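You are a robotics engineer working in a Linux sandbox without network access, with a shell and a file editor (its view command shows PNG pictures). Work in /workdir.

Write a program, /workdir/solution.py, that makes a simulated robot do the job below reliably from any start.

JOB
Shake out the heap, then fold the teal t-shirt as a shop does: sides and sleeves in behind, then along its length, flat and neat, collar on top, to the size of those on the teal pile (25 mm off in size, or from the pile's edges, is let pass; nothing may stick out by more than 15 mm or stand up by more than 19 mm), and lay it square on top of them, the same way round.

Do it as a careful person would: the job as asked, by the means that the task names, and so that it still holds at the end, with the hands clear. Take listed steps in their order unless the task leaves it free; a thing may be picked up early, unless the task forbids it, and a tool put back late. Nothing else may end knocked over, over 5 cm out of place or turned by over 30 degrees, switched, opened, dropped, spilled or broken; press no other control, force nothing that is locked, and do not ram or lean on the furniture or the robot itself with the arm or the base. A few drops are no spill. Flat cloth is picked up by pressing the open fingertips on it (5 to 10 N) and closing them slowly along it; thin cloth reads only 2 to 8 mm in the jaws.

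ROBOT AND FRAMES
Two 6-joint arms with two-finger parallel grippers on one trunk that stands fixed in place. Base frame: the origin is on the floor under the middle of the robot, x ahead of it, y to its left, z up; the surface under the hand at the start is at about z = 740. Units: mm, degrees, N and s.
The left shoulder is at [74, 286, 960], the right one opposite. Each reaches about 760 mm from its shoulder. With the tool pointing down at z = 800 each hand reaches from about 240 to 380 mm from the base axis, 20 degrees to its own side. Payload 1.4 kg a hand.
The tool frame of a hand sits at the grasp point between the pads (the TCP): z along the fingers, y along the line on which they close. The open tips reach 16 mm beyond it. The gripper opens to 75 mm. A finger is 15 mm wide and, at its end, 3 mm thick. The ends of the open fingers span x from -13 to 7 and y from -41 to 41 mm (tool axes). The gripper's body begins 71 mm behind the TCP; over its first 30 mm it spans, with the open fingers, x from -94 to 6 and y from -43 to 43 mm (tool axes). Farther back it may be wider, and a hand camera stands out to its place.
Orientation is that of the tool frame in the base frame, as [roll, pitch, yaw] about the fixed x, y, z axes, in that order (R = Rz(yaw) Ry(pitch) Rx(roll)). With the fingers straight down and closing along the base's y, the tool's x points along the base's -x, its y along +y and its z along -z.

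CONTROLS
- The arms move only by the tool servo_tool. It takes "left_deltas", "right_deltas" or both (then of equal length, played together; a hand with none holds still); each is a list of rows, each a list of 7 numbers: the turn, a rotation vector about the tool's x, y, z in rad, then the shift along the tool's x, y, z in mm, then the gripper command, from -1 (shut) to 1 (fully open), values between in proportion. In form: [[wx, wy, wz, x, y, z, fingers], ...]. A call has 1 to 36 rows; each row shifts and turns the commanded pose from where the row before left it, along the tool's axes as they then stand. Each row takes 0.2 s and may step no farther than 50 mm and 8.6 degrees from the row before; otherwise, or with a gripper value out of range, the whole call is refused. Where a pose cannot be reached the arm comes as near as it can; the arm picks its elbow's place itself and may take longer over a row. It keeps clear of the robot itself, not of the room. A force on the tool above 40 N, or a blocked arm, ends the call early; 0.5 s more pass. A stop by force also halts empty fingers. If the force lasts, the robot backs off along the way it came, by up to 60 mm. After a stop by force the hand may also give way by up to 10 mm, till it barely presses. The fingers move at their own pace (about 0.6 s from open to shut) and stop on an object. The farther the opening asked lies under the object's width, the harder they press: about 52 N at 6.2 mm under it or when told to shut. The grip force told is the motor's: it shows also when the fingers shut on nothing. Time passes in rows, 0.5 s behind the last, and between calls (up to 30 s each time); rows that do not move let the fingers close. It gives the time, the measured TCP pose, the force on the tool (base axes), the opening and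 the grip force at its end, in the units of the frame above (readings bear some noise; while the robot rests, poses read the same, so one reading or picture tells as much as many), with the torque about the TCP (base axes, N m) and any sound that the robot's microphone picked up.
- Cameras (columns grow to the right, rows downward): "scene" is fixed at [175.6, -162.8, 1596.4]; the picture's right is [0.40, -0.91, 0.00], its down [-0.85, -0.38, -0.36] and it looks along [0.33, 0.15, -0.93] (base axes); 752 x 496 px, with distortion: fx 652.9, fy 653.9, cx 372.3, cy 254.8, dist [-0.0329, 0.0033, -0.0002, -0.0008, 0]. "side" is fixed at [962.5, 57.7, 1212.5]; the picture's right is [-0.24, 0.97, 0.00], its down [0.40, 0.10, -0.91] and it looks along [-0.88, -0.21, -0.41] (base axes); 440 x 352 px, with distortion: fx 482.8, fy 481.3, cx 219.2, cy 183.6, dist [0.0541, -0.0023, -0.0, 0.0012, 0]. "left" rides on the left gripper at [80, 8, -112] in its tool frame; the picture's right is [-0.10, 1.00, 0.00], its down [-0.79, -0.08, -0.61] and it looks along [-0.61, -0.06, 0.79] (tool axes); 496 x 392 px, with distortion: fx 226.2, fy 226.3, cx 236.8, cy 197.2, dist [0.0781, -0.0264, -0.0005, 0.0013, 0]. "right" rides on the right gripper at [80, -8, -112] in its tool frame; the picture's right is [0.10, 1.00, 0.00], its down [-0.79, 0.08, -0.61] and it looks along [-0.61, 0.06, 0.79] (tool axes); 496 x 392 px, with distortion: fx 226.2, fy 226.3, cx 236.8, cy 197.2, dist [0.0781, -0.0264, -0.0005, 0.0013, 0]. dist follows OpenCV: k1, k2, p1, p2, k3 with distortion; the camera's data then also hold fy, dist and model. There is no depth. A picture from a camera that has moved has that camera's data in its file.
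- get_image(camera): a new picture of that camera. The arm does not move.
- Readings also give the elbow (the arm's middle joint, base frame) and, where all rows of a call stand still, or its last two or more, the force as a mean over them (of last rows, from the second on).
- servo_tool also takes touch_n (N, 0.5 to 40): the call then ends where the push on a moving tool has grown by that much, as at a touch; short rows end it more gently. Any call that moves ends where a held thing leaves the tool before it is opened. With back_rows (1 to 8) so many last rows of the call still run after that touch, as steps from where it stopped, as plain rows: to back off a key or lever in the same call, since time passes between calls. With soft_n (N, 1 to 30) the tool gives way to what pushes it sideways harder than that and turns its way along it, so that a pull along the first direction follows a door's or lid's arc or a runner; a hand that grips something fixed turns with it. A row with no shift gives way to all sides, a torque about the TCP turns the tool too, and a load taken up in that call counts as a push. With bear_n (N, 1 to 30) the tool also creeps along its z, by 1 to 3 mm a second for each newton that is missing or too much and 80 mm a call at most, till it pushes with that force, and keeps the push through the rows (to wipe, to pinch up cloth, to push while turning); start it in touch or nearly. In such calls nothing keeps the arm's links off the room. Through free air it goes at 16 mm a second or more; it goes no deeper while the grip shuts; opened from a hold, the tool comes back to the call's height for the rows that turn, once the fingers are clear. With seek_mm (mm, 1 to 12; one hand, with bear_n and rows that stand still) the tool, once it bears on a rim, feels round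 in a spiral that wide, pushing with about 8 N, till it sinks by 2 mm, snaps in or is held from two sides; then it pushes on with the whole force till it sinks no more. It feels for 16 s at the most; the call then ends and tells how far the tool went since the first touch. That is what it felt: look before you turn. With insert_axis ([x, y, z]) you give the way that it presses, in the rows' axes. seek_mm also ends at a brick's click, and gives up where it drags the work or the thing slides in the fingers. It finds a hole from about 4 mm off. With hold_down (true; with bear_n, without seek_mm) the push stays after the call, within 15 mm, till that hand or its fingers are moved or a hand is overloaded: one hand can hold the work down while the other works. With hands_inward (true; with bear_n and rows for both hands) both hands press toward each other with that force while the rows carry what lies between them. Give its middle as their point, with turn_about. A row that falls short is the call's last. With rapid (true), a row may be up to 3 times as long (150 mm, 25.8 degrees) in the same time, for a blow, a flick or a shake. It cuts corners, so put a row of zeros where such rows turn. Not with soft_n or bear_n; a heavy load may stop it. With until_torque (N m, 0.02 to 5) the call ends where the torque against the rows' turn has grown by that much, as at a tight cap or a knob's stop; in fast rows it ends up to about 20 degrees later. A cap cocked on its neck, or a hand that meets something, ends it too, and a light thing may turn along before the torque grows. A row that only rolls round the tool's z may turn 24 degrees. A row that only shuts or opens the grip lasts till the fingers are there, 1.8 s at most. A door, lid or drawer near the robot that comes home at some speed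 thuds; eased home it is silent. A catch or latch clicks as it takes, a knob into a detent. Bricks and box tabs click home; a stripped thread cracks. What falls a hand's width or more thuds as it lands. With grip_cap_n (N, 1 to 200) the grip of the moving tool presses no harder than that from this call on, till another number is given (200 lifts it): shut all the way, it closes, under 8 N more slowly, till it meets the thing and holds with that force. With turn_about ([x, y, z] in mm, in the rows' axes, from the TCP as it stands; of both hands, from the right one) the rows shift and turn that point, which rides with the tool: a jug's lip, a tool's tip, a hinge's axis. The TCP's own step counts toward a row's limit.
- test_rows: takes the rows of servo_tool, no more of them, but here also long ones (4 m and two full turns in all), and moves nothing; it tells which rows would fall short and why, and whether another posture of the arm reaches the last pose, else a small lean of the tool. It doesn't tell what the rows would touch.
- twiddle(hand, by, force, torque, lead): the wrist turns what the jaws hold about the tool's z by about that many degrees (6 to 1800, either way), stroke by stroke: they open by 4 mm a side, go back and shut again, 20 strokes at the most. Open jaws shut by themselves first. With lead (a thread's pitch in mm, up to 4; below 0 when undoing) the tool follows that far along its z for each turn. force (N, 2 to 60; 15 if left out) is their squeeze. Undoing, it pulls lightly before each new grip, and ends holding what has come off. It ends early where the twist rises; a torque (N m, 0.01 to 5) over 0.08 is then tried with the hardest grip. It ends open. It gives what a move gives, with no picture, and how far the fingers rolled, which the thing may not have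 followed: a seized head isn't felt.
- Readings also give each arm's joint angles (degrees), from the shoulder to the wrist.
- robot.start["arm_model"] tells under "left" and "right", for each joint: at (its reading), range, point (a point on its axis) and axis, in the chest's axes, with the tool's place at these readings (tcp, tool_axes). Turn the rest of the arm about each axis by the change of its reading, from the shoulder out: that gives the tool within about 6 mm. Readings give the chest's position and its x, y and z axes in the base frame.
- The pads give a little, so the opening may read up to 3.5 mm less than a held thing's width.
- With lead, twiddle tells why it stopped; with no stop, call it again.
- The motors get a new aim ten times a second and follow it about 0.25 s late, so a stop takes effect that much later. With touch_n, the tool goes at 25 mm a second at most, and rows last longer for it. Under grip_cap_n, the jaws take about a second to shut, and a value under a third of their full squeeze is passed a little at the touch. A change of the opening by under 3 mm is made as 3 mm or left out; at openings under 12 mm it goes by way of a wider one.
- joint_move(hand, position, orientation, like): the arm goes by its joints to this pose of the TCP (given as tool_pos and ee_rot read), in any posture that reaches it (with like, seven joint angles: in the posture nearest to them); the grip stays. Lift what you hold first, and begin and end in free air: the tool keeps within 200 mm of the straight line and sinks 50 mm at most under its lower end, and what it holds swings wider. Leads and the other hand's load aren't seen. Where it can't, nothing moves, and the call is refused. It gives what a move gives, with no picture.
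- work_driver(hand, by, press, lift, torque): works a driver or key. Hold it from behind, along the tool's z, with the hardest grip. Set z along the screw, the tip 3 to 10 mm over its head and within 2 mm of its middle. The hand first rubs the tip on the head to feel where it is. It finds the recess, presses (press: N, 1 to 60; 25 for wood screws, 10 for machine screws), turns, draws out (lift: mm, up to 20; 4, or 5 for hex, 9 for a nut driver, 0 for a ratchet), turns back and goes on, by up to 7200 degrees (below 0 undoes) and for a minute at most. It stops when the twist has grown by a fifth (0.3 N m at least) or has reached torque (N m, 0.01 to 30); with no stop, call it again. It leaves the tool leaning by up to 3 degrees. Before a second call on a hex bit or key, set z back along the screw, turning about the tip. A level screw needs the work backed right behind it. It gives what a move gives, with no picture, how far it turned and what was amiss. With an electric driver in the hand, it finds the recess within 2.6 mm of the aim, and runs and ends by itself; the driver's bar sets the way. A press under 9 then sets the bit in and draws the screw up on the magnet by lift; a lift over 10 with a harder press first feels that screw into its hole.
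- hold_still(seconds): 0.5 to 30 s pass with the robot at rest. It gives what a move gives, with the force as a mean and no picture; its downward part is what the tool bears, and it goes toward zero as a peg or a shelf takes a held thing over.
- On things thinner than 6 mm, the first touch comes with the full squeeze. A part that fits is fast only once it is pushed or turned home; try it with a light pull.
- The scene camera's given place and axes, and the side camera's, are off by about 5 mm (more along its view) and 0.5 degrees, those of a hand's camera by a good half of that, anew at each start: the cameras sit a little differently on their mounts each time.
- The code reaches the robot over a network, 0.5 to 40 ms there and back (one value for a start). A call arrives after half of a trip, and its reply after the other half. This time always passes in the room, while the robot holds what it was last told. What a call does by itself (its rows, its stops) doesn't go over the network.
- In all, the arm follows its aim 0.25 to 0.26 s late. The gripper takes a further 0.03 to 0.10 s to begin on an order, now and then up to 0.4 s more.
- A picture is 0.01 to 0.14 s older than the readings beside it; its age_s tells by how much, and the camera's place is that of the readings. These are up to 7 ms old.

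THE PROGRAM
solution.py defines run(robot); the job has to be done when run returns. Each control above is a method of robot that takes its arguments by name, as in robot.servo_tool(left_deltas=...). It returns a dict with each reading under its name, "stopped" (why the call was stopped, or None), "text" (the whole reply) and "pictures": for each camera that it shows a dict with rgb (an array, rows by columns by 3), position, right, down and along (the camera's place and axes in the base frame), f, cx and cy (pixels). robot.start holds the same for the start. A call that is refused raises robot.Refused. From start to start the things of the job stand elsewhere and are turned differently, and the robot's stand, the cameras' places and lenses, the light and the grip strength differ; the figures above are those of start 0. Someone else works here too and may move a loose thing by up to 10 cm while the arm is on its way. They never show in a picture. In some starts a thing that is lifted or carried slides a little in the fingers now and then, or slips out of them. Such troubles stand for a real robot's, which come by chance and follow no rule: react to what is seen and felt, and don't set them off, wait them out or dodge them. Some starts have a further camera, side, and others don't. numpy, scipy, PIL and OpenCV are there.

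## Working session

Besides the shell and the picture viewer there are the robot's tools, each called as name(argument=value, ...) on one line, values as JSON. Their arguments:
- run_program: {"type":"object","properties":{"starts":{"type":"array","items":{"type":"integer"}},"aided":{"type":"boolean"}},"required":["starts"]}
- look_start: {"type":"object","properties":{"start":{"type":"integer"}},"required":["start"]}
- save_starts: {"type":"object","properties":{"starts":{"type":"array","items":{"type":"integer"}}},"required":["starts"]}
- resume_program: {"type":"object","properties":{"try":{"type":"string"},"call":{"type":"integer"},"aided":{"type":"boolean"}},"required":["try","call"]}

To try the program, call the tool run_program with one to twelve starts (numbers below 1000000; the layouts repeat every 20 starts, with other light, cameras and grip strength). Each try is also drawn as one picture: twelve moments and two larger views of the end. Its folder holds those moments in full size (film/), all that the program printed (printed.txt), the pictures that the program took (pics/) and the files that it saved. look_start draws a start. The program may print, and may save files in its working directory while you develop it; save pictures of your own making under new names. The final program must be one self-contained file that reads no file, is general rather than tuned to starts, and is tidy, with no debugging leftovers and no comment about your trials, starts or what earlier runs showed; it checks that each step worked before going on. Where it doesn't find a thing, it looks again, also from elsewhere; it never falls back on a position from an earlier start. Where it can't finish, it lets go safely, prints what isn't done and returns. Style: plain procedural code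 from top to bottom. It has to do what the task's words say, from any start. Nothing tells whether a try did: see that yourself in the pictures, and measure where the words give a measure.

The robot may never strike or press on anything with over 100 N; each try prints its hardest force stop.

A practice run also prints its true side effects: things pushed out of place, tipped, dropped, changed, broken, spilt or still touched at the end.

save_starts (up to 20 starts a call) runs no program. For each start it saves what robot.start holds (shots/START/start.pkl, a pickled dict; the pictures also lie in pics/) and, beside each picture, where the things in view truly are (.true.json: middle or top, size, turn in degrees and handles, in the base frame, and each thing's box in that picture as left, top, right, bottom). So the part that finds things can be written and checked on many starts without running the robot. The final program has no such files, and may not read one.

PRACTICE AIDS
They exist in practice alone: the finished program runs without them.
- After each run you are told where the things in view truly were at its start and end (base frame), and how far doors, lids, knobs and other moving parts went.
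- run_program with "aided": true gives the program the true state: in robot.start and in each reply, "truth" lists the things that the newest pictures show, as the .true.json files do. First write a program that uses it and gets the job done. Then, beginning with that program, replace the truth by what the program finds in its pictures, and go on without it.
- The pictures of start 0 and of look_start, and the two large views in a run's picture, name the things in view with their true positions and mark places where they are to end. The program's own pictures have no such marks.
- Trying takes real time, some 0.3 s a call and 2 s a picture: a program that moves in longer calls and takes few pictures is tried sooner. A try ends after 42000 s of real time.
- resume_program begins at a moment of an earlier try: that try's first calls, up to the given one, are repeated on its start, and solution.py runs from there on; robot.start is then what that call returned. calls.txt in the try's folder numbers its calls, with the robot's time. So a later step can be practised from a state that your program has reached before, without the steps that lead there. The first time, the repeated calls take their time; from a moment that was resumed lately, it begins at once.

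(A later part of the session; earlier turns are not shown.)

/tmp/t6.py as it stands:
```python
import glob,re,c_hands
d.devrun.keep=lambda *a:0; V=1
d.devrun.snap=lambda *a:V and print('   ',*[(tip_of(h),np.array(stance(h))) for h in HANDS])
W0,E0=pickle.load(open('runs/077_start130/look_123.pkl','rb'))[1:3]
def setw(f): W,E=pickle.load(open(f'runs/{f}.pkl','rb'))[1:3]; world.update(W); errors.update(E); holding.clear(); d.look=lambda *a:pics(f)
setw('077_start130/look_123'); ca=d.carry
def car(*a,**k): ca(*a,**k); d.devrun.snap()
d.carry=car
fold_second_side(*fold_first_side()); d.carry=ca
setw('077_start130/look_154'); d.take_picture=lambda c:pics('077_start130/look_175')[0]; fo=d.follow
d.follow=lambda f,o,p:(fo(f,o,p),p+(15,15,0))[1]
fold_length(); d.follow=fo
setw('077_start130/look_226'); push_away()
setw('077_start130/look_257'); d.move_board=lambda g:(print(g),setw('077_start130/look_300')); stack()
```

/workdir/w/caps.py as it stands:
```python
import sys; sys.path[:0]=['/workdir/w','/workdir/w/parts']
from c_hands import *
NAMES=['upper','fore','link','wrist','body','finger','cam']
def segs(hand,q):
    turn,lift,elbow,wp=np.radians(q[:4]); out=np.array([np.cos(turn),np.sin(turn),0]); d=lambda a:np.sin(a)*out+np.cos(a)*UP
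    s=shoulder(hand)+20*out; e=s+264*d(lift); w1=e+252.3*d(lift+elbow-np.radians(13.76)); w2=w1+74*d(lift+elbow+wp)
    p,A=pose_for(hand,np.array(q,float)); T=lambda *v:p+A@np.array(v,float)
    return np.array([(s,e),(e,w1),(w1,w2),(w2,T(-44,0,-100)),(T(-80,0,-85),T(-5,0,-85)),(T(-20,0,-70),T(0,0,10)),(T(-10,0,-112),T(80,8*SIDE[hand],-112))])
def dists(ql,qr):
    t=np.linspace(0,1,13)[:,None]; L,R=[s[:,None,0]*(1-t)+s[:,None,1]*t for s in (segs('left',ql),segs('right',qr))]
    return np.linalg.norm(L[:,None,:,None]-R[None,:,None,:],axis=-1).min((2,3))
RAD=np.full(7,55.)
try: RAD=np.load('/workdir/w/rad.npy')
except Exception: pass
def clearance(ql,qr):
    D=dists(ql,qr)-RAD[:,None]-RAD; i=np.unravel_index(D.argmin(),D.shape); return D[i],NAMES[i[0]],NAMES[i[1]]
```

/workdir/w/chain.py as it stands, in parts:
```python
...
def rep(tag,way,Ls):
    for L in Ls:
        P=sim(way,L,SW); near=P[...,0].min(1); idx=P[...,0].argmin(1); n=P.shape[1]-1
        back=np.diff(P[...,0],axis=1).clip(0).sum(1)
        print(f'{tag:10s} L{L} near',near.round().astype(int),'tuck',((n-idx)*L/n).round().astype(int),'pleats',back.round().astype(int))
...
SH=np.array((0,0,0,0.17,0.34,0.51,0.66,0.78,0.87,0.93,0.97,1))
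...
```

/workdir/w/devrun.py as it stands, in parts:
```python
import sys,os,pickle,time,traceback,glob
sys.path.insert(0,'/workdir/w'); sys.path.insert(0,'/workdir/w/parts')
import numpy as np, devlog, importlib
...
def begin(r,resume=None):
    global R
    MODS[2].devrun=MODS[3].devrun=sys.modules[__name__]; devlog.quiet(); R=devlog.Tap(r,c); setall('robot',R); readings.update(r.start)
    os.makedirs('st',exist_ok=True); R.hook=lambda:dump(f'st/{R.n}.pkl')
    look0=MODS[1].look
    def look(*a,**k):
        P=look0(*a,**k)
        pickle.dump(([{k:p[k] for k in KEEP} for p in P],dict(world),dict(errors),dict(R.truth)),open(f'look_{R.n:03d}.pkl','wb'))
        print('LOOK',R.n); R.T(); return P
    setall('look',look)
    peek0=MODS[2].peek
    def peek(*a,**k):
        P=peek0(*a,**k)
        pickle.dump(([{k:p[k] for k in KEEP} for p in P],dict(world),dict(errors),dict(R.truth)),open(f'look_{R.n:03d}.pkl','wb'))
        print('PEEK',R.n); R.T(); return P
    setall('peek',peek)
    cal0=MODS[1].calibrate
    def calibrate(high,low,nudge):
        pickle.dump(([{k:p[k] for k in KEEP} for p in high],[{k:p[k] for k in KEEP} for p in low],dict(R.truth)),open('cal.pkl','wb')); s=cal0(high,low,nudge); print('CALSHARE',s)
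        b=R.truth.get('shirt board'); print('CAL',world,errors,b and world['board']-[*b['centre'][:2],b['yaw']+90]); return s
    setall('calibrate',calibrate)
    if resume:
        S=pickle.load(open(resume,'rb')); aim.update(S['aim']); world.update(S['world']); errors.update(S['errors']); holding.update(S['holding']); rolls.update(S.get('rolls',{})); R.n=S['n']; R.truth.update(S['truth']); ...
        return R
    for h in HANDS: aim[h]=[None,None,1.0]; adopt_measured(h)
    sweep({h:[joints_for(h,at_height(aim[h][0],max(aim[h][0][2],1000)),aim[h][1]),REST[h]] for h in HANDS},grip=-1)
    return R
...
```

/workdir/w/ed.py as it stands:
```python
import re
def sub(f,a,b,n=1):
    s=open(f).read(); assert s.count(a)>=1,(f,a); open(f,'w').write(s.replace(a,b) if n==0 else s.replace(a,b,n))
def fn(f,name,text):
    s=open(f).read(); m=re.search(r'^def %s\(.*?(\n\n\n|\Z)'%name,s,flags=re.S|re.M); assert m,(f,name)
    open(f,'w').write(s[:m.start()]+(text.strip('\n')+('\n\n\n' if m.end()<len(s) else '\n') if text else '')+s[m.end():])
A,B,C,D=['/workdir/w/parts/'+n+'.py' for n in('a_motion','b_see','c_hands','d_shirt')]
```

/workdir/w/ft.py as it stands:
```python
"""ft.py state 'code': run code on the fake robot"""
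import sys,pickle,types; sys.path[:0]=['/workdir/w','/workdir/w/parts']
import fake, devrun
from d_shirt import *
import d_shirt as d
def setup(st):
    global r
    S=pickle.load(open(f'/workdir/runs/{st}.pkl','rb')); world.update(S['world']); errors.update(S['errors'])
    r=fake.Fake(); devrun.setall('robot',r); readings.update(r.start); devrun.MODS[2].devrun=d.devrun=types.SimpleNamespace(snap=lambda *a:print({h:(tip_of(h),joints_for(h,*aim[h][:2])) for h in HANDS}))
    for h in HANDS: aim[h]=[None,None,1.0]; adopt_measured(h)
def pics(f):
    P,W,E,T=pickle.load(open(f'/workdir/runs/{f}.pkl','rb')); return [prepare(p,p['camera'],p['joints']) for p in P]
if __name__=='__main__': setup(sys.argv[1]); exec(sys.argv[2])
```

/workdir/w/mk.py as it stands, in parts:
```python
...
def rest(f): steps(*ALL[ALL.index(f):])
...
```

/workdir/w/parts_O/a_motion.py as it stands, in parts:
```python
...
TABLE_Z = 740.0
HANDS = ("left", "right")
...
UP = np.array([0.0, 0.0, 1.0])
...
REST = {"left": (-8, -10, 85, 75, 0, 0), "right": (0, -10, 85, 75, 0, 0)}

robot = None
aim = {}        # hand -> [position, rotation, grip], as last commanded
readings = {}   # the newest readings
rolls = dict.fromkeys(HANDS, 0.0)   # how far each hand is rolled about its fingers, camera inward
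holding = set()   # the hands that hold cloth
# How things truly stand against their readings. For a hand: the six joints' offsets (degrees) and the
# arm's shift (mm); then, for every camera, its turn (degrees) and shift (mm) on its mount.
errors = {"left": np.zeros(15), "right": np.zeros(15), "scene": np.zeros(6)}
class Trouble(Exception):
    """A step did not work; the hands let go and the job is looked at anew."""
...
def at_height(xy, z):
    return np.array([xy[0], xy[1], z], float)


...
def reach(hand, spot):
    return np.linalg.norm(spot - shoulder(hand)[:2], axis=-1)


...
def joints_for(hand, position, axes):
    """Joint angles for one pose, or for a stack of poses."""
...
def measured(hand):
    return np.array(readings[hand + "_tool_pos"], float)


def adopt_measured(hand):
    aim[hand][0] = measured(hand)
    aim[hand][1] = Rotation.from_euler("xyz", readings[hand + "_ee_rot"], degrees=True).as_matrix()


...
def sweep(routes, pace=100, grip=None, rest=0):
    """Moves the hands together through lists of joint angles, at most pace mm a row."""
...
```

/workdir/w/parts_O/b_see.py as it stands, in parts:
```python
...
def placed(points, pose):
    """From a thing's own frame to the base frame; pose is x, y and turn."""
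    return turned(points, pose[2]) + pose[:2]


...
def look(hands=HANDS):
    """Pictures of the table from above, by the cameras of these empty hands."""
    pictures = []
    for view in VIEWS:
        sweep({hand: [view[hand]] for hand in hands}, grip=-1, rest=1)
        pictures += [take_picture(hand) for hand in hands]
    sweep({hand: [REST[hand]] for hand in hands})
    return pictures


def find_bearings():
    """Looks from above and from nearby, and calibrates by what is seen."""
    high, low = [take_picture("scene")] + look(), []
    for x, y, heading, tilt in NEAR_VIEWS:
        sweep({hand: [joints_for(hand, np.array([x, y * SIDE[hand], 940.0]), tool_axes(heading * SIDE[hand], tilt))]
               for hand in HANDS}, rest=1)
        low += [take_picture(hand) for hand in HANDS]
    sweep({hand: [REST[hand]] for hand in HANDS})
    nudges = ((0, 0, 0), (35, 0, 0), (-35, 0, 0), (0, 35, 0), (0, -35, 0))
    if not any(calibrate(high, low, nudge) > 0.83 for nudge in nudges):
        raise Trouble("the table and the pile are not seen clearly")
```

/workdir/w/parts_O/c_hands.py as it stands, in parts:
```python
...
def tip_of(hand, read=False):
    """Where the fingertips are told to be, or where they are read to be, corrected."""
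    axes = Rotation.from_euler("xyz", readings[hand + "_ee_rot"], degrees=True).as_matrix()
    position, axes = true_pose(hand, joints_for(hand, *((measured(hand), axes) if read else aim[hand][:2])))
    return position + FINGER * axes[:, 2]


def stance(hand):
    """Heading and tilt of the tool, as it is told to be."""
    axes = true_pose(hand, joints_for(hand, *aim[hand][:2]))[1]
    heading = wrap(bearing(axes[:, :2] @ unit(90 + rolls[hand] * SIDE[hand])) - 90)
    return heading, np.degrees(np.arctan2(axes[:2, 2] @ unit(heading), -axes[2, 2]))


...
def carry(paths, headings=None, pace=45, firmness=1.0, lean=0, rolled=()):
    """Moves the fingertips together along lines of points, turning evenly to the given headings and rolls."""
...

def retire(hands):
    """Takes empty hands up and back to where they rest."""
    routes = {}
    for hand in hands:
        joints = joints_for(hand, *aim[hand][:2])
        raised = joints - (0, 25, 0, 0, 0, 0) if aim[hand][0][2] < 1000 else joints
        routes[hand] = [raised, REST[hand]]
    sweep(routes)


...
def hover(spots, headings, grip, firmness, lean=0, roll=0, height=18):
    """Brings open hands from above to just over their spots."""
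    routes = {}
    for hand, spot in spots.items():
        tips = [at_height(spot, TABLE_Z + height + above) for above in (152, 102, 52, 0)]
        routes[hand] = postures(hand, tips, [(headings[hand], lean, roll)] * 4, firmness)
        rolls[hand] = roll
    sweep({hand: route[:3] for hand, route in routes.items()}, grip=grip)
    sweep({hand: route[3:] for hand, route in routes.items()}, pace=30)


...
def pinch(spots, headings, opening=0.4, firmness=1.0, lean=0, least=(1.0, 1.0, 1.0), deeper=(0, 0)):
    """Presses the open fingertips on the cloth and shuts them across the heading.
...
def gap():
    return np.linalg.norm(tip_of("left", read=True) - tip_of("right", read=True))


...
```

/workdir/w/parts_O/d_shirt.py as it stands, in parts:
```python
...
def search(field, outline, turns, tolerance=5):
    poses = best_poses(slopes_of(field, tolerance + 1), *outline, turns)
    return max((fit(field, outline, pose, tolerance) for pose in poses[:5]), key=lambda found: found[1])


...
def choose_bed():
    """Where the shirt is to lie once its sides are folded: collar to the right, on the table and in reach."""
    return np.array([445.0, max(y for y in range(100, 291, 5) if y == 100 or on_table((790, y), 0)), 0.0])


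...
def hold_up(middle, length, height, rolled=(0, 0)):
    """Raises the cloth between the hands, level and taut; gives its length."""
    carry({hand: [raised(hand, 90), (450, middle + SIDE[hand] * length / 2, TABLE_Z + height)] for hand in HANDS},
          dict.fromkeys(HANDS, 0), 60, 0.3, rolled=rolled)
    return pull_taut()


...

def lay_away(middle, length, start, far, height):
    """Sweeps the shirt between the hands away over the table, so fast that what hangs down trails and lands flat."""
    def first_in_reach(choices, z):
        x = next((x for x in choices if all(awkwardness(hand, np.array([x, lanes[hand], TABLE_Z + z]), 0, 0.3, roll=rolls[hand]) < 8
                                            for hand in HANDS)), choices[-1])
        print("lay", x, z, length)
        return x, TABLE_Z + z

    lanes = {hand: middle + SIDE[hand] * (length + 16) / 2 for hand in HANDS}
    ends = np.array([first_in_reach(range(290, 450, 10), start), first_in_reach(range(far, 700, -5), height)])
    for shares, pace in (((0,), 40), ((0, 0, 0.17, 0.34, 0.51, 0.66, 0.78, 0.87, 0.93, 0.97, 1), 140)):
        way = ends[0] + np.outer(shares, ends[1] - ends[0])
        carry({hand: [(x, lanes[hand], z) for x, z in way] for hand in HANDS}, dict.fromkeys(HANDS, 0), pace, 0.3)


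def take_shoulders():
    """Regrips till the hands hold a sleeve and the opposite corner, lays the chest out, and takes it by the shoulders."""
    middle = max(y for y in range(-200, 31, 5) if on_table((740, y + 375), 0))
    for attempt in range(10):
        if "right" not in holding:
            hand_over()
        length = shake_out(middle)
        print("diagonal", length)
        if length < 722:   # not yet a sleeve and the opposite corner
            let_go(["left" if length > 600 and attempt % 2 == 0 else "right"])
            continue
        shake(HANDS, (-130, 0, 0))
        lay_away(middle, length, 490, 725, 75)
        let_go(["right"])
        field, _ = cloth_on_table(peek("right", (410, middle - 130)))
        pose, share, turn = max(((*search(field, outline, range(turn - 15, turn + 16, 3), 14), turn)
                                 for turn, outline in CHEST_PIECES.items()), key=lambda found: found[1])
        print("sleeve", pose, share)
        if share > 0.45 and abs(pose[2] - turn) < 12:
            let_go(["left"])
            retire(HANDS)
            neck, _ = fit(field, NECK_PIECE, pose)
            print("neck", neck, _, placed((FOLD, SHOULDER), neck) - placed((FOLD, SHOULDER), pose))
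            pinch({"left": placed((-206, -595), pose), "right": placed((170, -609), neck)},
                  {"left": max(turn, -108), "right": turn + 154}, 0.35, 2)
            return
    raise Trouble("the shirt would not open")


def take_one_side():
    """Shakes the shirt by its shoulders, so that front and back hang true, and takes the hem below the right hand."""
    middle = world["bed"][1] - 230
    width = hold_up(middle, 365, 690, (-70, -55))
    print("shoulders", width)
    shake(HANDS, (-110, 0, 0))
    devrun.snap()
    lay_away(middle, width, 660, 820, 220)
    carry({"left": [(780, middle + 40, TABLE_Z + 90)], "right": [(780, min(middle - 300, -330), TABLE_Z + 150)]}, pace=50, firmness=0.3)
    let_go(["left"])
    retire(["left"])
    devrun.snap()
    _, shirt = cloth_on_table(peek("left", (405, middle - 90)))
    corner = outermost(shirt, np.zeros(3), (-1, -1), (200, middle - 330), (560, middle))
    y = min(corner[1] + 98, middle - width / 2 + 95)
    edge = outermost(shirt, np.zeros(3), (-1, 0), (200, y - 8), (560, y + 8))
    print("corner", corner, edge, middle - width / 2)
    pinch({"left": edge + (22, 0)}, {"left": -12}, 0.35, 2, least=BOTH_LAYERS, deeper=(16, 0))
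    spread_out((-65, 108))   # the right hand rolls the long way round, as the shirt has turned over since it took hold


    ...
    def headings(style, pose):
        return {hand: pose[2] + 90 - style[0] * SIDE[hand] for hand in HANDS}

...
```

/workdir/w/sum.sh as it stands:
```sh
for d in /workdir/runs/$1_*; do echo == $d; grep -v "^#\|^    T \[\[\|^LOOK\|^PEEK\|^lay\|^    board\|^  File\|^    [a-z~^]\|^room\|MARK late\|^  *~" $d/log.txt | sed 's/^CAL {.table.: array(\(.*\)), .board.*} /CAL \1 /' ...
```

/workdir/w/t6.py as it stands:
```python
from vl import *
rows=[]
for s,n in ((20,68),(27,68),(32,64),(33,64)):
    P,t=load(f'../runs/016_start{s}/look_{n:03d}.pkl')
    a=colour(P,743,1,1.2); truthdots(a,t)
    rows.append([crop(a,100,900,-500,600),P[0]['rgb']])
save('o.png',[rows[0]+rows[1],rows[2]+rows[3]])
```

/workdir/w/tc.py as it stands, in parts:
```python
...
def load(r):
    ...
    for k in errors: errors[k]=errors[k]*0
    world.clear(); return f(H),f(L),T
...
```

```bash
cd /workdir/w; cat > /tmp/c3.py <<'E'
import sys; sys.path.insert(0,'/workdir/w')
from chain import *
for lead in (.2,.26,.3):
  for z0 in (635,650):
    rep(f'hem {lead} {z0}',np.array((290,z0))+np.c_[SH,((SH-lead)/(1-lead)).clip(0)]*np.subtract((800,250),(290,z0)),(600,635))
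E
python3 /tmp/c3.py
cat > /tmp/e.py <<'E'
import sys; sys.path.insert(0,'/workdir/w')
from ed import *
sub(A,'''holding = set()   # the hands that hold cloth
''','''holding = set()   # the hands that hold cloth
adrift = set()   # the hands whose commanded pose is only roughly known
''')
fn(A,'adopt_measured','''def adopt_measured(hand, most=np.inf):
    """Takes the measured pose for the commanded one, which has strayed by so many mm at most."""
    stray = measured(hand) - aim[hand][0]
    aim[hand][0] = aim[hand][0] + stray * min(1, most / (np.linalg.norm(stray) + 1e-6))
    aim[hand][1] = Rotation.from_euler("xyz", readings[hand + "_ee_rot"], degrees=True).as_matrix()
    adrift.add(hand)
''')
sub(A,'''        short = re.search(r"out of reach\\D*(\\d+)", reply["text"])   # such a row is the call's last
        done += int(short[1]) if short else len(rows)
        missed = max(np.linalg.norm(measured(hand) - path[done - 1][0]) for hand, path in poses.items())
        if reply["stopped"] or short or missed > 100:
            for hand in poses:
                adopt_measured(hand)
            if reply["stopped"] or missed > 40:
                raise Trouble(reply["stopped"] or "an arm fell short of its aim")
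''','''        short = re.findall(r"(\\w+) hand out of reach\\D*(\\d+).*?short by (\\d+)", reply["text"])
        done += int(short[0][1]) if short else len(rows)   # a row that falls short is the call's last
        for hand, path in poses.items():
            aim[hand][:2] = path[done - 1]
        missed = max(np.linalg.norm(measured(hand) - aim[hand][0]) for hand in poses)
        for hand, _, distance in short:
            adopt_measured(hand, int(distance))
        if reply["stopped"] or missed > (40 if short else 100):
            for hand in poses:
                adopt_measured(hand)
            raise Trouble(reply["stopped"] or "an arm fell short of its aim")
''')
open(A,'a').write('''

def go_to_rest(hands, via=None):
    """Takes empty hands to where they rest; there a commanded pose that has strayed is set anew."""
    sweep({hand: [via[hand], REST[hand]] if via else [REST[hand]] for hand in hands})
    for hand in sorted(adrift.intersection(hands)):
        position, axes = aim[hand][:2]
        readings.update(robot.joint_move(hand=hand, position=(position + SAG * UP).tolist(),
                                         orientation=Rotation.from_matrix(axes).as_euler("xyz", degrees=True).tolist()))
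        adrift.discard(hand)
''')
sub(A,'''
robot = None''','''SAG = 3.0   # how far a hand comes to rest below its command

robot = None''')
fn(C,'retire','''def retire(hands):
    """Takes empty hands up and back to where they rest."""
    go_to_rest(hands, {hand: joints_for(hand, *aim[hand][:2]) - (0, 25 * (aim[hand][0][2] < 1000), 0, 0, 0, 0) for hand in hands})
''')
sub(B,'''    sweep({hand: [REST[hand]] for hand in hands})''','''    go_to_rest(hands)''')
sub(B,'''    sweep({hand: [REST[hand]] for hand in HANDS})''','''    go_to_rest(HANDS)''')
sub(D,'''def lay_away(middle, length, start, far, height):
    """Sweeps the shirt between the hands away over the table, so fast that what hangs down trails and lands flat."""''','''def lay_away(middle, length, start, far, height, lead=0.0):
    """Sweeps the shirt between the hands away over the table, so fast that what hangs down trails and lands flat.

    The hands stay level for the share of the way that lead gives, which keeps the lower edge from tucking under."""''')
sub(D,'''        way = ends[0] + np.outer(shares, ends[1] - ends[0])''','''        way = ends[0] + np.c_[shares, np.interp(shares, (lead, 1), (0, 1))] * (ends[1] - ends[0])''')
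sub(D,'''    lay_away(middle, width, 660, 820, 220)
    carry({"left": [(780, middle + 40, TABLE_Z + 90)], "right": [(780, min(middle - 300, -330), TABLE_Z + 150)]}, pace=50, firmness=0.3)''','''    lay_away(middle, width, 645, 800, 250, 0.27)
    carry({"left": [(755, middle + 60, TABLE_Z + 110)], "right": [(775, min(middle - 300, -330), TABLE_Z + 160)]}, pace=50, firmness=0.3)''')
sub(D,'''            pinch({"left": placed((-206, -595), pose), "right": placed((170, -609), neck)},
                  {"left": max(turn, -108), "right": turn + 154}, 0.35, 2)''','''            seam = placed(np.linspace((-206, -595), (-115, -632), 10), pose)
            pinch({"left": seam[reach("left", seam).clip(635).argmin()], "right": placed((170, -609), neck)},
                  {"left": max(turn, -100), "right": min(turn + 170, 100)}, 0.35, 2, 22)''')
sub('/workdir/w/devrun.py','''aim[h]=[None,None,1.0]; adopt_measured(h)
    sweep({h:[joints_for(h,at_height(aim[h][0],max(aim[h][0][2],1000)),aim[h][1]),REST[h]] for h in HANDS},grip=-1)''','''aim[h]=[measured(h),None,-1.0]; adopt_measured(h)
    go_to_rest(HANDS,{h:joints_for(h,at_height(aim[h][0],max(aim[h][0][2],1000)),aim[h][1]) for h in HANDS})''')
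sub('/workdir/w/ft.py','aim[h]=[None,None,1.0]; adopt_measured(h)','aim[h]=[measured(h),None,1.0]; adopt_measured(h); adrift.clear()')
E
python3 /tmp/e.py; grep -n "adopt_measured\|aim\[h\]=\[None" *.py | cut -c1-120 | head; grep -l "^sleeve.*-135.8" ../runs/*/log.txt; grep -h "out of reach" ../runs/0[5-8]*/log.txt | sed 's/[0-9.]\+/N/g' | sort | uniq -c | sort -rn | cut -c1-260
```

```text
hem 0.2 635 L600 near [371 376 367 377 368 383 368] tuck [0 0 0 0 0 0 0] pleats [0 0 0 0 0 0 0]
hem 0.2 635 L635 near [326 323 340 344 317 328 350] tuck [ 0  0 23 23  0  0  0] pleats [ 0  0 23 23  0  0 23]
hem 0.2 650 L600 near [381 387 376 387 379 394 370] tuck [0 0 0 0 0 0 0] pleats [0 0 0 0 0 0 0]
hem 0.2 650 L635 near [324 335 343 333 329 344 340] tuck [ 0  0 23  0  0  0 23] pleats [ 0  0 23  0  0  0 23]
hem 0.26 635 L600 near [390 396 385 396 387 402 378] tuck [0 0 0 0 0 0 0] pleats [0 0 0 0 0 0 0]
hem 0.26 635 L635 near [338 341 359 340 337 350 336] tuck [ 0  0 23  0  0  0  0] pleats [ 0  0 23  0  0  0  0]
hem 0.26 650 L600 near [401 407 395 405 399 413 390] tuck [0 0 0 0 0 0 0] pleats [0 0 0 0 0 0 0]
hem 0.26 650 L635 near [354 359 344 355 347 363 353] tuck [ 0  0  0  0  0  0 23] pleats [ 0  0  0  0  0  0 23]
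hem 0.3 635 L600 near [404 410 400 409 402 416 393] tuck [0 0 0 0 0 0 0] pleats [0 0 0 0 0 0 0]
hem 0.3 635 L635 near [352 359 349 357 350 364 349] tuck [0 0 0 0 0 0 0] pleats [0 0 0 0 0 0 0]
hem 0.3 650 L600 near [416 422 410 419 416 427 406] tuck [0 0 0 0 0 0 0] pleats [0 0 0 0 0 0 0]
hem 0.3 650 L635 near [366 373 359 369 368 377 361] tuck [0 0 0 0 0 0 0] pleats [0 0 0 0 0 0 0]
devrun.py:37:    for h in HANDS: aim[h]=[measured(h),None,-1.0]; adopt_measured(h)
ft.py:10:    for h in HANDS: aim[h]=[measured(h),None,1.0]; adopt_measured(h); adrift.clear()
t_fake.py:27:    for h in HANDS: aim[h]=[None,None,1.0]; adopt_measured(h)
../runs/079_start144/log.txt
      9    !! left hand out of reach, approached as far as the arm can: row N (row N: the arm would meet the other arm; short by N mm and N degrees)
      7    !! right hand out of reach, approached as far as the arm can: row N (row N: the arm would meet the other arm; short by N mm and N degrees)
      6    !! left hand out of reach, approached as far as the arm can: row N (row N: the arm is stretched; short by N mm and N degrees)
      2 left hand out of reach, approached as far as the arm can: row N (row N: the arm is stretched; short by N m
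      2    !! left hand out of reach, approached as far as the arm can: row N (row N: the arm would meet the robot's body; short by N mm and N degrees)
      1 left hand out of reach, approached as far as the arm can: row N (row N: the arm is stretched; short by N mm 
      1 left hand out of reach, approached as far as the arm can: row N (row N: the arm is stretched; short by N
```

```bash
cd /workdir; cat > /tmp/e.py <<'E'
import sys; sys.path.insert(0,'/workdir/w')
from ed import *
sub(D,'800, 250, 0.27','800, 250, 0.3')
sub(D,'{"left": max(turn, -100), "right": min(turn + 170, 100)}','{"left": max(turn, -108), "right": turn + 154}')
E
python3 /tmp/e.py; ls runs/079_start144/look_* runs/080_start156/look_* | tr '\n' ' '; cat > /tmp/t4.py <<'E'
import caps
def sn(*a): print('   ',*[(tip_of(h),np.array(stance(h))) for h in HANDS],caps.clearance(*[joints_for(h,*aim[h][:2]) for h in HANDS]))
d.devrun.keep=lambda *a:0; d.devrun.snap=lambda *a:0
pi=d.pinch
def pin(*a,**k): pi(*a,**k); print('pinch',end=''); sn()
d.pinch=pin; se=d.search
for f in '081_start160/look_075 081_start159/look_245 079_start144/look_075 073_start81/look_162 073_start81/look_207 066_start40/look_076 074_start97/look_076 076_start115/look_077 076_start102/look_075 072_start92/look_087'.split():
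  try:
    print('=====',f)
    W,E=pickle.load(open(f'runs/{f}.pkl','rb'))[1:3]; world.update(W); errors.update(E); holding.clear(); holding.update(HANDS); world['bed']=choose_bed(); m=world['bed'][1]-230
    d.look=d.peek=lambda *a:pics(f); d.pull_taut=lambda:gap(); d.shake_out=lambda m:hold_up(m,630,550)*0+731; la=lay_away; d.lay_away=lambda m,l,*a:la(m,min(l,615),*a)
    take_shoulders()
    d.pull_taut=lambda:gap()+35; om=d.outermost; d.outermost=lambda s,p,w,lo,hi:np.array([425,m-230 if w[1] else lo[1]+8])
    take_one_side()
    d.outermost=om
  except Trouble as e: print('TROUBLE',e)
E
python3 w/ft.py 069_start46/st/94 "$(cat /tmp/t4.py)" 2>&1 | grep -v "^lay\|^diag\|^neck\|^side\|^should\|^corner" | cut -c1-220
```

```text
runs/079_start144/look_009.pkl runs/079_start144/look_034.pkl runs/079_start144/look_041.pkl runs/079_start144/look_054.pkl runs/079_start144/look_076.pkl runs/079_start144/look_100.pkl runs/079_start144/look_121.pkl runs/079_start144/look_138.pkl runs/079_start144/look_153.pkl runs/079_start144/look_165.pkl runs/079_start144/look_179.pkl runs/079_start144/look_200.pkl runs/079_start144/look_212.pkl runs/079_start144/look_225.pkl runs/079_start144/look_246.pkl runs/079_start144/look_269.pkl runs/079_start144/look_291.pkl runs/079_start144/look_313.pkl runs/080_start156/look_009.pkl runs/080_start156/look_034.pkl runs/080_start156/look_041.pkl runs/080_start156/look_054.pkl runs/080_start156/look_076.pkl runs/080_start156/look_100.pkl runs/080_start156/look_122.pkl runs/080_start156/look_139.pkl runs/080_start156/look_154.pkl runs/080_start156/look_172.pkl runs/080_start156/look_191.pkl runs/080_start156/look_233.pkl runs/080_start156/look_245.pkl runs/080_start156/look_257.pkl runs/080_start156/look_269.pkl runs/080_start156/look_276.pkl runs/080_start156/look_327.pkl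 ===== 081_start160/look_075
sleeve [912.1 126.2 -43.9] 0.9603960396039604
   CLASH? 23 body fore 7 [ 349. -157.  920.] [ 612. -428.  919.]
pinch    (array([ 346.7, -152.7,  720.5]), array([-46.,  24.])) (array([ 605.4, -431.5,  719. ]), array([108., -12.])) (88.17401375596293, 'link', 'upper')
pinch    (array([ 440.9, -120.3,  718.6]), array([-12.,  36.])) (array([ 775., -330.,  900.]), array([ 0., 63.])) (115.07272341049884, 'link', 'fore')
===== 081_start159/look_245
sleeve [ 979.  -185.8 -141.8] 0.6435643564356436
pinch    (array([678.1, 383.5, 715.8]), array([-38.,  48.])) (array([456.3, 169.5, 706.9]), array([25., 36.])) (137.87150526432083, 'upper', 'link')
pinch    (array([441.2, -66.3, 721. ]), array([-12.,  24.])) (array([ 775., -330.,  900.]), array([ 5., 60.])) (155.7888961178574, 'link', 'fore')
===== 079_start144/look_075
Traceback (most recent call last):
  File "/workdir/w/ft.py", line 13, in <module>
    if __name__=='__main__': setup(sys.argv[1]); exec(sys.argv[2])
                                                 ~~~~^^^^^^^^^^^^^
  File "<string>", line 10, in <module>
FileNotFoundError: [Errno 2] No such file or directory: 'runs/079_start144/look_075.pkl'
```

```bash
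cd /workdir; cat > /tmp/e.py <<'E'
import sys; sys.path.insert(0,'/workdir/w')
from ed import *
sub(C,'for above in (152, 102, 52, 0)]','for above in (112, 52, 0)]')
sub(C,'[(headings[hand], lean, roll)] * 4','[(headings[hand], lean, roll)] * 3')
sub(C,'route[:3] for','route[:2] for'); sub(C,'route[3:] for','route[2:] for')
import caps,pickle
from caps import *
for n in (79,80,85):
    S=pickle.load(open(f'/workdir/runs/081_start160/st/{n}.pkl','rb')); r=S['readings']
    print(clearance(*[joints_for(h,np.array(r[h+'_tool_pos']),Rotation.from_euler('xyz',r[h+'_ee_rot'],degrees=True).as_matrix()) for h in HANDS]))
E
python3 /tmp/e.py; sed -i 's/079_start144.look_075/079_start144\/look_076/' /tmp/t4.py; python3 w/ft.py 069_start46/st/94 "$(cat /tmp/t4.py)" 2>&1 | grep -v "^lay\|^diag\|^neck\|^side\|^should\|^corner" | cut -c1-220
```

```text
(np.float64(434.7662977217972), 'link', 'link')
(np.float64(16.46409042193764), 'body', 'fore')
(np.float64(13.721290618996292), 'body', 'fore')
===== 081_start160/look_075
sleeve [912.1 126.2 -43.9] 0.9603960396039604
pinch    (array([ 346.7, -152.7,  720.5]), array([-46.,  21.])) (array([ 605.4, -431.5,  719. ]), array([108., -12.])) (80.42027204990464, 'link', 'upper')
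pinch    (array([ 440.9, -120.3,  718.6]), array([-12.,  33.])) (array([ 775., -330.,  900.]), array([ 0., 63.])) (108.10735661590655, 'link', 'fore')
===== 081_start159/look_245
sleeve [ 979.  -185.8 -141.8] 0.6435643564356436
pinch    (array([678.1, 383.5, 715.8]), array([-38.,  48.])) (array([456.3, 169.5, 706.9]), array([25., 36.])) (137.8715052643206, 'upper', 'link')
pinch    (array([441.2, -66.3, 721. ]), array([-12.,  21.])) (array([ 775., -330.,  900.]), array([ 5., 60.])) (150.3526166610028, 'link', 'fore')
===== 079_start144/look_076
sleeve [871.8 123.7 -43.8] 0.6435643564356436
pinch    (array([ 306.8, -155. ,  717.2]), array([-46.,  21.])) (array([ 563.9, -433. ,  714.5]), array([103.,   3.])) (93.03306738397441, 'link', 'upper')
pinch    (array([ 440.9, -115.3,  718.9]), array([-12.,  30.])) (array([ 775., -330.,  900.]), array([ 0., 63.])) (105.5487548621744, 'link', 'fore')
===== 073_start81/look_162
sleeve [ 929.8 -296.8 -128. ] 0.8811881188118812
pinch    (array([578.9, 233. , 718.9]), array([-78.,  21.])) (array([344.6, -58.4, 722.7]), array([20., 21.])) (229.52450732680313, 'body', 'body')
pinch    (array([441.4, -66.6, 720.9]), array([-12.,  21.])) (array([ 775., -330.,  900.]), array([ 5., 60.])) (145.64328284338734, 'link', 'fore')
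===== 073_start81/look_207
sleeve [907.2 170.7 -47.2] 0.8712871287128713
pinch    (array([326.1, -76. , 720.1]), array([-46.,  21.])) (array([ 567. , -369.1,  715.4]), array([103.,  12.])) (163.26070018306234, 'link', 'upper')
pinch    (array([441.4, -66.6, 720.9]), array([-12.,  21.])) (array([ 775., -330.,  900.]), array([ 5., 60.])) (145.64328284338723, 'link', 'fore')
===== 066_start40/look_076
sleeve [975.3 138.5 -43.4] 0.9801980198019802
pinch    (array([ 411.2, -145.1,  717.7]), array([-46.,  24.])) (array([ 664.5, -421.2,  725.2]), array([33., 45.])) (159.3718241654467, 'link', 'upper')
pinch    (array([ 441. , -120.4,  718.6]), array([-12.,  33.])) (array([ 775., -330.,  900.]), array([ 0., 63.])) (108.7981816960104, 'link', 'fore')
===== 074_start97/look_076
sleeve [947.2 203.5 -45.6] 0.9801980198019802
pinch    (array([371.6, -58.2, 717.4]), array([-46.,  21.])) (array([ 608.8, -348. ,  716.1]), array([108.,  -6.])) (146.50133984546176, 'link', 'fore')
pinch    (array([441.4, -66.6, 720.9]), array([-12.,  21.])) (array([ 775., -330.,  900.]), array([ 0., 63.])) (138.55155560771618, 'link', 'fore')
===== 076_start115/look_077
sleeve [921.7 277.2 -43.1] 0.8415841584158416
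pinch    (array([358.8, -10.2, 720.1]), array([-46.,  21.])) (array([ 603.2, -292.8,  710.1]), array([113.,  -0.])) (158.24941100661593, 'body', 'body')
pinch    (array([441.4, -66.6, 720.9]), array([-12.,  21.])) (array([ 775., -330.,  900.]), array([ 5., 57.])) (141.90557171037625, 'link', 'fore')
===== 076_start102/look_075
sleeve [900.3 192.4 -45.3] 0.9207920792079208
pinch    (array([327.1, -71.9, 717.9]), array([-46.,  21.])) (array([ 571.3, -361.7,  713.5]), array([103.,  12.])) (172.58117950840193, 'link', 'upper')
pinch    (array([441.4, -66.6, 720.9]), array([-12.,  21.])) (array([ 775., -330.,  900.]), array([ 5., 57.])) (156.88173204878558, 'link', 'fore')
===== 072_start92/look_087
sleeve [1010.6  267.1  -51.1] 0.9801980198019802
pinch    (array([410.2,  59.5, 718.6]), array([-46.,  21.])) (array([ 635.8, -245.3,  721.3]), array([63., 45.])) (256.10834279037994, 'body', 'body')
pinch    (array([438.4, -63.7, 714. ]), array([-12.,  18.])) (array([ 775., -330.,  900.]), array([ 5., 69.])) (131.50503161809814, 'link', 'fore')
```

```bash
cd /workdir; for f in runs/0[6-8]*/log.txt; do a=$(grep -m1 -A1 "^MARK cal" $f | tail -1 | cut -c1-50); b=$(grep -m1 -A1 "^MARK make_room" $f | tail -1| cut -c1-50); [ "$a" != "$b" ] && echo $f $a $b; done | head; python3 w/ft.py 077_start130/st/116 "$(cat /tmp/t6.py)" 2>&1 | grep -i "clash\|trouble\|error\|line"; python3 w/mk.py 075_start86 84 'pass'
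```

```text
(no output)
```

run_program(starts=[165,177], aided=true)

```text
start 165: the program ran to its end; ended at 454 s after 380 calls; force stops 0; side effects: none; picture: runs/083_start165/film.png
truly, at the start (base frame, mm): teal t-shirt middle [487.0, -131.0, 784.0], its own corners (two of the hem, then the upper outer ends) [[493.0, -37.0, 744.0], [504.0, -144.0, 742.0], [375.0, -33.0, 752.0], [557.0, -71.0, 741.0]], the middle of its top edge [440.0, -235.0, 745.0], 12% lying open
truly, at the end (base frame, mm): teal t-shirt middle [332.0, -592.0, 798.0], its own corners (two of the hem, then the upper outer ends) [[445.0, -547.0, 800.0], [378.0, -658.0, 792.0], [450.0, -659.0, 794.0], [354.0, -561.0, 794.0]], the middle of its top edge [536.0, -622.0, 766.0], 32% lying open; smoked cupboard door middle [-28.0, 478.0, 1228.0], turned to 0.0 degrees (shut 0.0, open 110.0); folded teal t-shirt middle [337.0, -588.0, 777.0], turned -100.0 degrees
truly, parts that move: smoked cupboard door turns from 0 (shut) to 110 (open) degrees: 0 at the start, 0 to 0 on the way, 0 at the end

start 177: the program ran to its end; ended at 327 s after 248 calls; force stops 0; side effects: shirt board was pushed out of place; shop shirt is still touched; picture: runs/083_start177/film.png
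truly, at the start (base frame, mm): teal t-shirt middle [477.0, -121.0, 784.0], its own corners (two of the hem, then the upper outer ends) [[478.0, -215.0, 744.0], [459.0, -109.0, 742.0], [596.0, -209.0, 752.0], [412.0, -185.0, 741.0]], the middle of its top edge [516.0, -13.0, 745.0], 12% lying open; folded teal t-shirt middle [410.0, -528.0, 777.0], turned -84.0 degrees; folded teal t-shirt middle [417.0, -533.0, 758.0], turned -86.0 degrees; shirt board middle [418.0, -531.0, 744.0], turned -85.0 degrees
truly, at the end (base frame, mm): teal t-shirt middle [454.0, -414.0, 896.0], its own corners (two of the hem, then the upper outer ends) [[405.0, -505.0, 928.0], [473.0, -435.0, 1269.0], [540.0, -388.0, 748.0], [449.0, -375.0, 741.0]], the middle of its top edge [459.0, -241.0, 742.0], 16% lying open
truly, parts that move: smoked cupboard door turns from 0 (shut) to 110 (open) degrees: 0 at the start, 0 to 0 on the way, 0 at the end
```

```bash
cd /workdir; sh w/sum.sh 083
```

```text
== /workdir/runs/083_start165
CALSHARE 0.9552238805970149
CAL [ 523.9, -398.8,   -8.8] [-1.4  0.1 -0.6]
[445. 265.   0.]
MARK cal 24 15:37:23
board [ 344.6 -548.9  -11.6] goal [ 328.5 -627.3    0. ]
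MARK make_room 36 15:37:57
MARK take_heap 48 15:39:58
diagonal 769.5886796110298
sleeve [874.1 127.2 -44.3] 0.7821782178217822
neck [866.6 129.4 -42.9] 0.9782608695652174 [ 5.7 -5.8]
MARK take_shoulders 86 15:49:37
shoulders 410.12703238433403
corner [ 406.2 -207.1] [ 401.2 -108.8] -170.06351619216701
side 603.7720899255677
MARK take_one_side 117 16:00:18
inspect [677.  268.2  -1.8] 1.0 [642.  274.7   3.2] 0.8444444444444444
print 0.0
fold [(137.0, -100), (134.0, -500)] slack [-5.  -9.9] [677.  268.2   0.2]
strip [653.8 269.3  -0.3] [653.8 269.3  -0.3]
MARK fold_sides 133 16:03:17
widths [285.5, 281.0, 293.0]
swing [761.8 245.5 -39.3]
MARK swing_round 148 16:05:10
end [716.9 282.6 -30.8] 0.6588235294117647
end [720.3 263.7 -30.6] 0.7272727272727272
lane 123.5 {'left': -646.5, 'right': -640.5} [724.8 277.5 -32.5] [712.5 268.3 -30.8] 289.5
   !! left hand out of reach, approached as far as the arm can: row 7 (row 7: the arm would meet the other arm; short by 8.0 mm and 0.0 degrees)
follow [684.7  22.4 -90. ] [689.2  39.3 -88. ] 0.7222222222222222
stroke {'left': -114.8163704308917, 'right': 134.69443962538332} -320.0 [614.8 104.2 -30.8] [689.2  39.3 -87. ] 68.0
MARK fold_length 191 16:12:53
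packet [449.7  20.1   5.9] [367.5 305.5] [287.0, 295.0, 292.0, 276.5]
grips {'left': array([ 35.1, 115.3, 740.9]), 'right': array([  35.9, -115.2,  744.4])}
MARK push_away 233 16:18:40
packet [601.4  13.6  10.4] [377.5 308.4] [282.5, 298.0, 295.0, 277.5]
board [ 317.5 -623.6   -7.9] goal [385.4  10.6   0. ]
board [ 359.3 -380.    -9.6] goal [385.4  10.6   0. ]
board [ 383.  -138.2   -7.6] goal [385.4  10.6   0. ]
follow [601.4  13.6  10.4] [601.4  13.2  10.4] 0.8956521739130435
grips {'left': array([ 37.9, 113.1, 743.8]), 'right': array([  39.5, -116.8,  747. ])}
MARK stack 330 16:28:07
JUDGE corners [[161, 139, 6], [-168, 134, 21], [-172, -146, 28], [183, -160, 12]] neck [204, 1, -17] middle [-5, -4, 11] top 38.0 own [[99, 60, 13], [51, -61, 5], [123, -50, 7], [11, 30, 7]] pile in board [-6.8  4. ] 1.4855683598608795
MARK scan2 344 16:28:23
board [393.5   8.4  -4.5] goal [ 344.6 -548.9  -11.6]
board [ 381.2 -170.7   -6.6] goal [ 344.6 -548.9  -11.6]
board [ 362.1 -418.2   -8.1] goal [ 344.6 -548.9  -11.6]
MARK put_board_back 380 16:32:18
011 036 043 056 078 102 124 140 155 174 198 240 252 264 276 283 343 356 368 380 
== /workdir/runs/083_start177
CALSHARE 0.9399428026692088
CAL [ 579.1, -367.7,   -4. ] [-2.2 -0.1  0.1]
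[445. 290.   0.]
MARK cal 24 15:37:19
board [ 415.8 -531.1    5.1] goal [ 387.5 -603.9    0. ]
MARK make_room 36 15:38:00
MARK take_heap 48 15:38:51
diagonal 751.3360042098415
sleeve [912.3 213.6 -43.7] 0.8910891089108911
neck [912.3 211.7 -43.5] 0.9565217391304348 [ 1.3 -2.7]
MARK take_shoulders 85 15:49:16
shoulders 424.93726248440294
corner [ 385.  -113.4] [387.1 -60.8] -152.46863124220147
side 609.708088936265
MARK take_one_side 118 15:58:51
inspect [663.  301.4   3.6] 0.7796610169491526 [723.5 292.4  -4.6] 0.8888888888888888
print 0.0
fold [(172.0, -100), (151.0, -500)] slack [-19.4 -28.9] [663.  301.4   0.7]
strip [679.4 310.   -2.3] [679.4 310.   -2.3]
MARK fold_sides 135 16:01:47
widths [272.0, 288.5, 296.0]
swing [802.6 254.4 -46.7]
MARK swing_round 150 16:03:49
end [805.1 271.4 -43.2] 0.6823529411764706
end [764.2 295.6 -34.1] 0.8
lane 120.0 {'left': -639.0, 'right': -646.0} [786.7 288.2 -41. ] [766.2 293.5 -37.6] 275.5
follow [682.6  39.1 -90. ] [685.   37.  -90.5] 0.9552238805970149
stroke {'left': -109.77781380870515, 'right': 130.13005111528116} -320.0 [625.6 111.1 -37.6] [685.   37.  -90.4] 68.0
MARK fold_length 191 16:11:03
push_away: an edge of the shirt is not where it should be
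MARK make_room 204 16:11:33
MARK take_heap 217 16:12:27
diagonal 707.6622636159784
Traceback (most recent call last):
AssertionError: dev limit
011 036 043 056 078 102 125 142 157 175 198 211 225 233 
```

View /workdir/runs/083_start165/film.png

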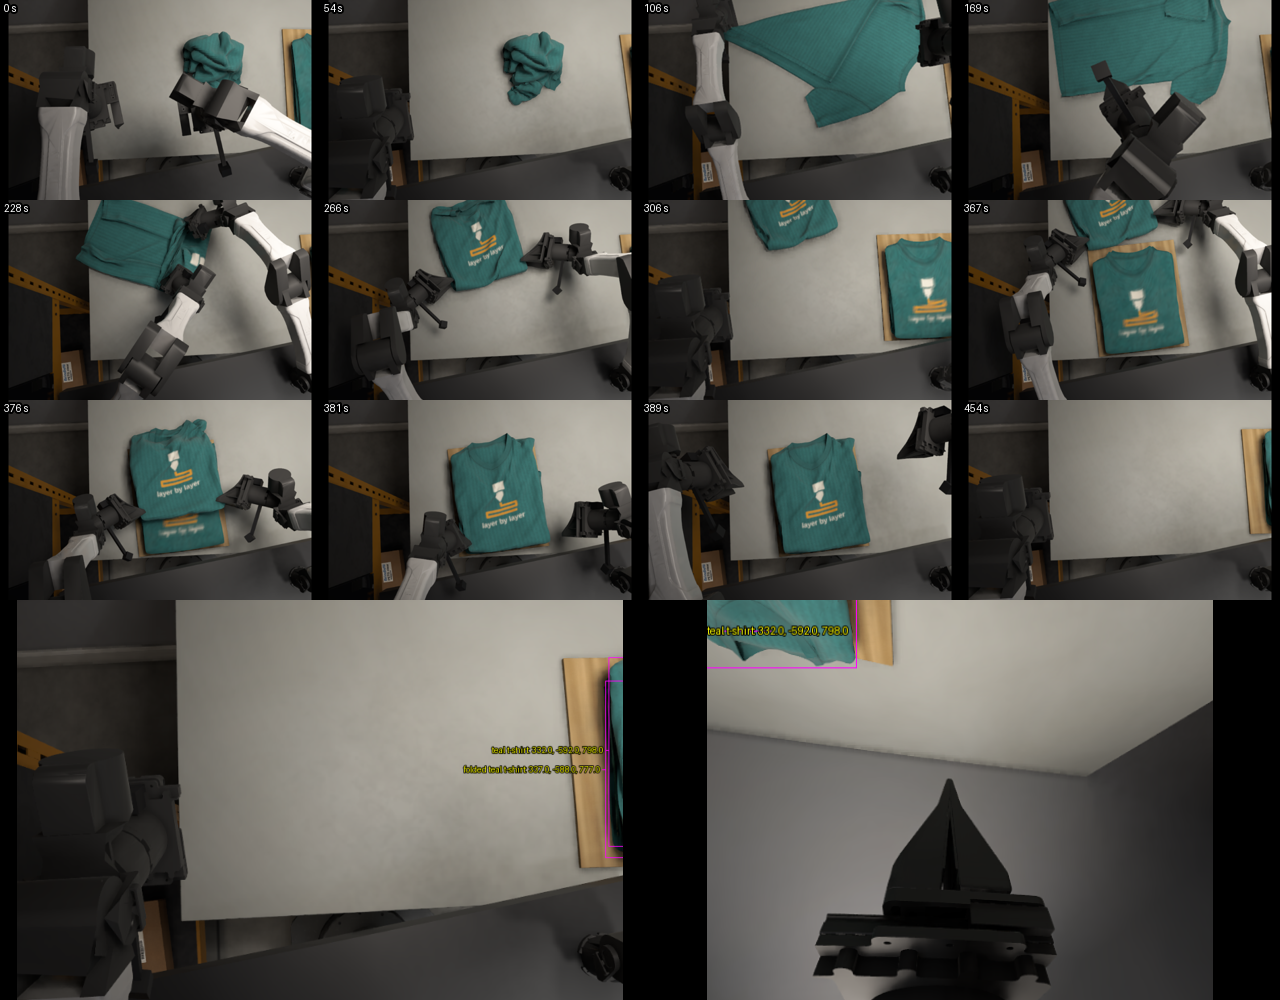

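```bash
cd /workdir; cat w/lk.py; python3 w/lk.py -s1 -b150,900,-560,400 4 '83_165:102,124,140,155,198,240' '83_177:102,125,142,157,175,198'
```

```text
"""lk.py cols run_start:n ... : maps of looks"""
from vl import *
import os; os.system("rm -f /workdir/w/o.png")
args=sys.argv[1:]; S=1; box=(100,950,-600,600)
if args[0].startswith('-s'): S=int(args.pop(0)[2:])
if args[0].startswith('-b'): box=eval(args.pop(0)[2:])
cols=int(args.pop(0)); ims=[]
for a in args:
    r,ns=a.split(':'); r,s=r.split('_'); d=glob.glob(f'/workdir/runs/{int(r):03d}_start{s}')[0]
    fs=[f'{d}/look_{int(n):03d}.pkl' for n in ns.split(',')] if ns[0]!='>' else [f for f in sorted(glob.glob(d+'/look_*')) if int(f[-7:-4])>int(ns[1:])]
    for f in fs:
        P,t=load(f); m=colour(P,745,S,1.3); truthdots(m,t,S); m=crop(m,*box,S).copy(); cv2.putText(m,f'{r}_{s}:{f[-7:-4]}',(4,14),0,.5,(255,255,0)); ims.append(m)
save('o.png',[ims[i:i+cols] for i in range(0,len(ims),cols)])
```

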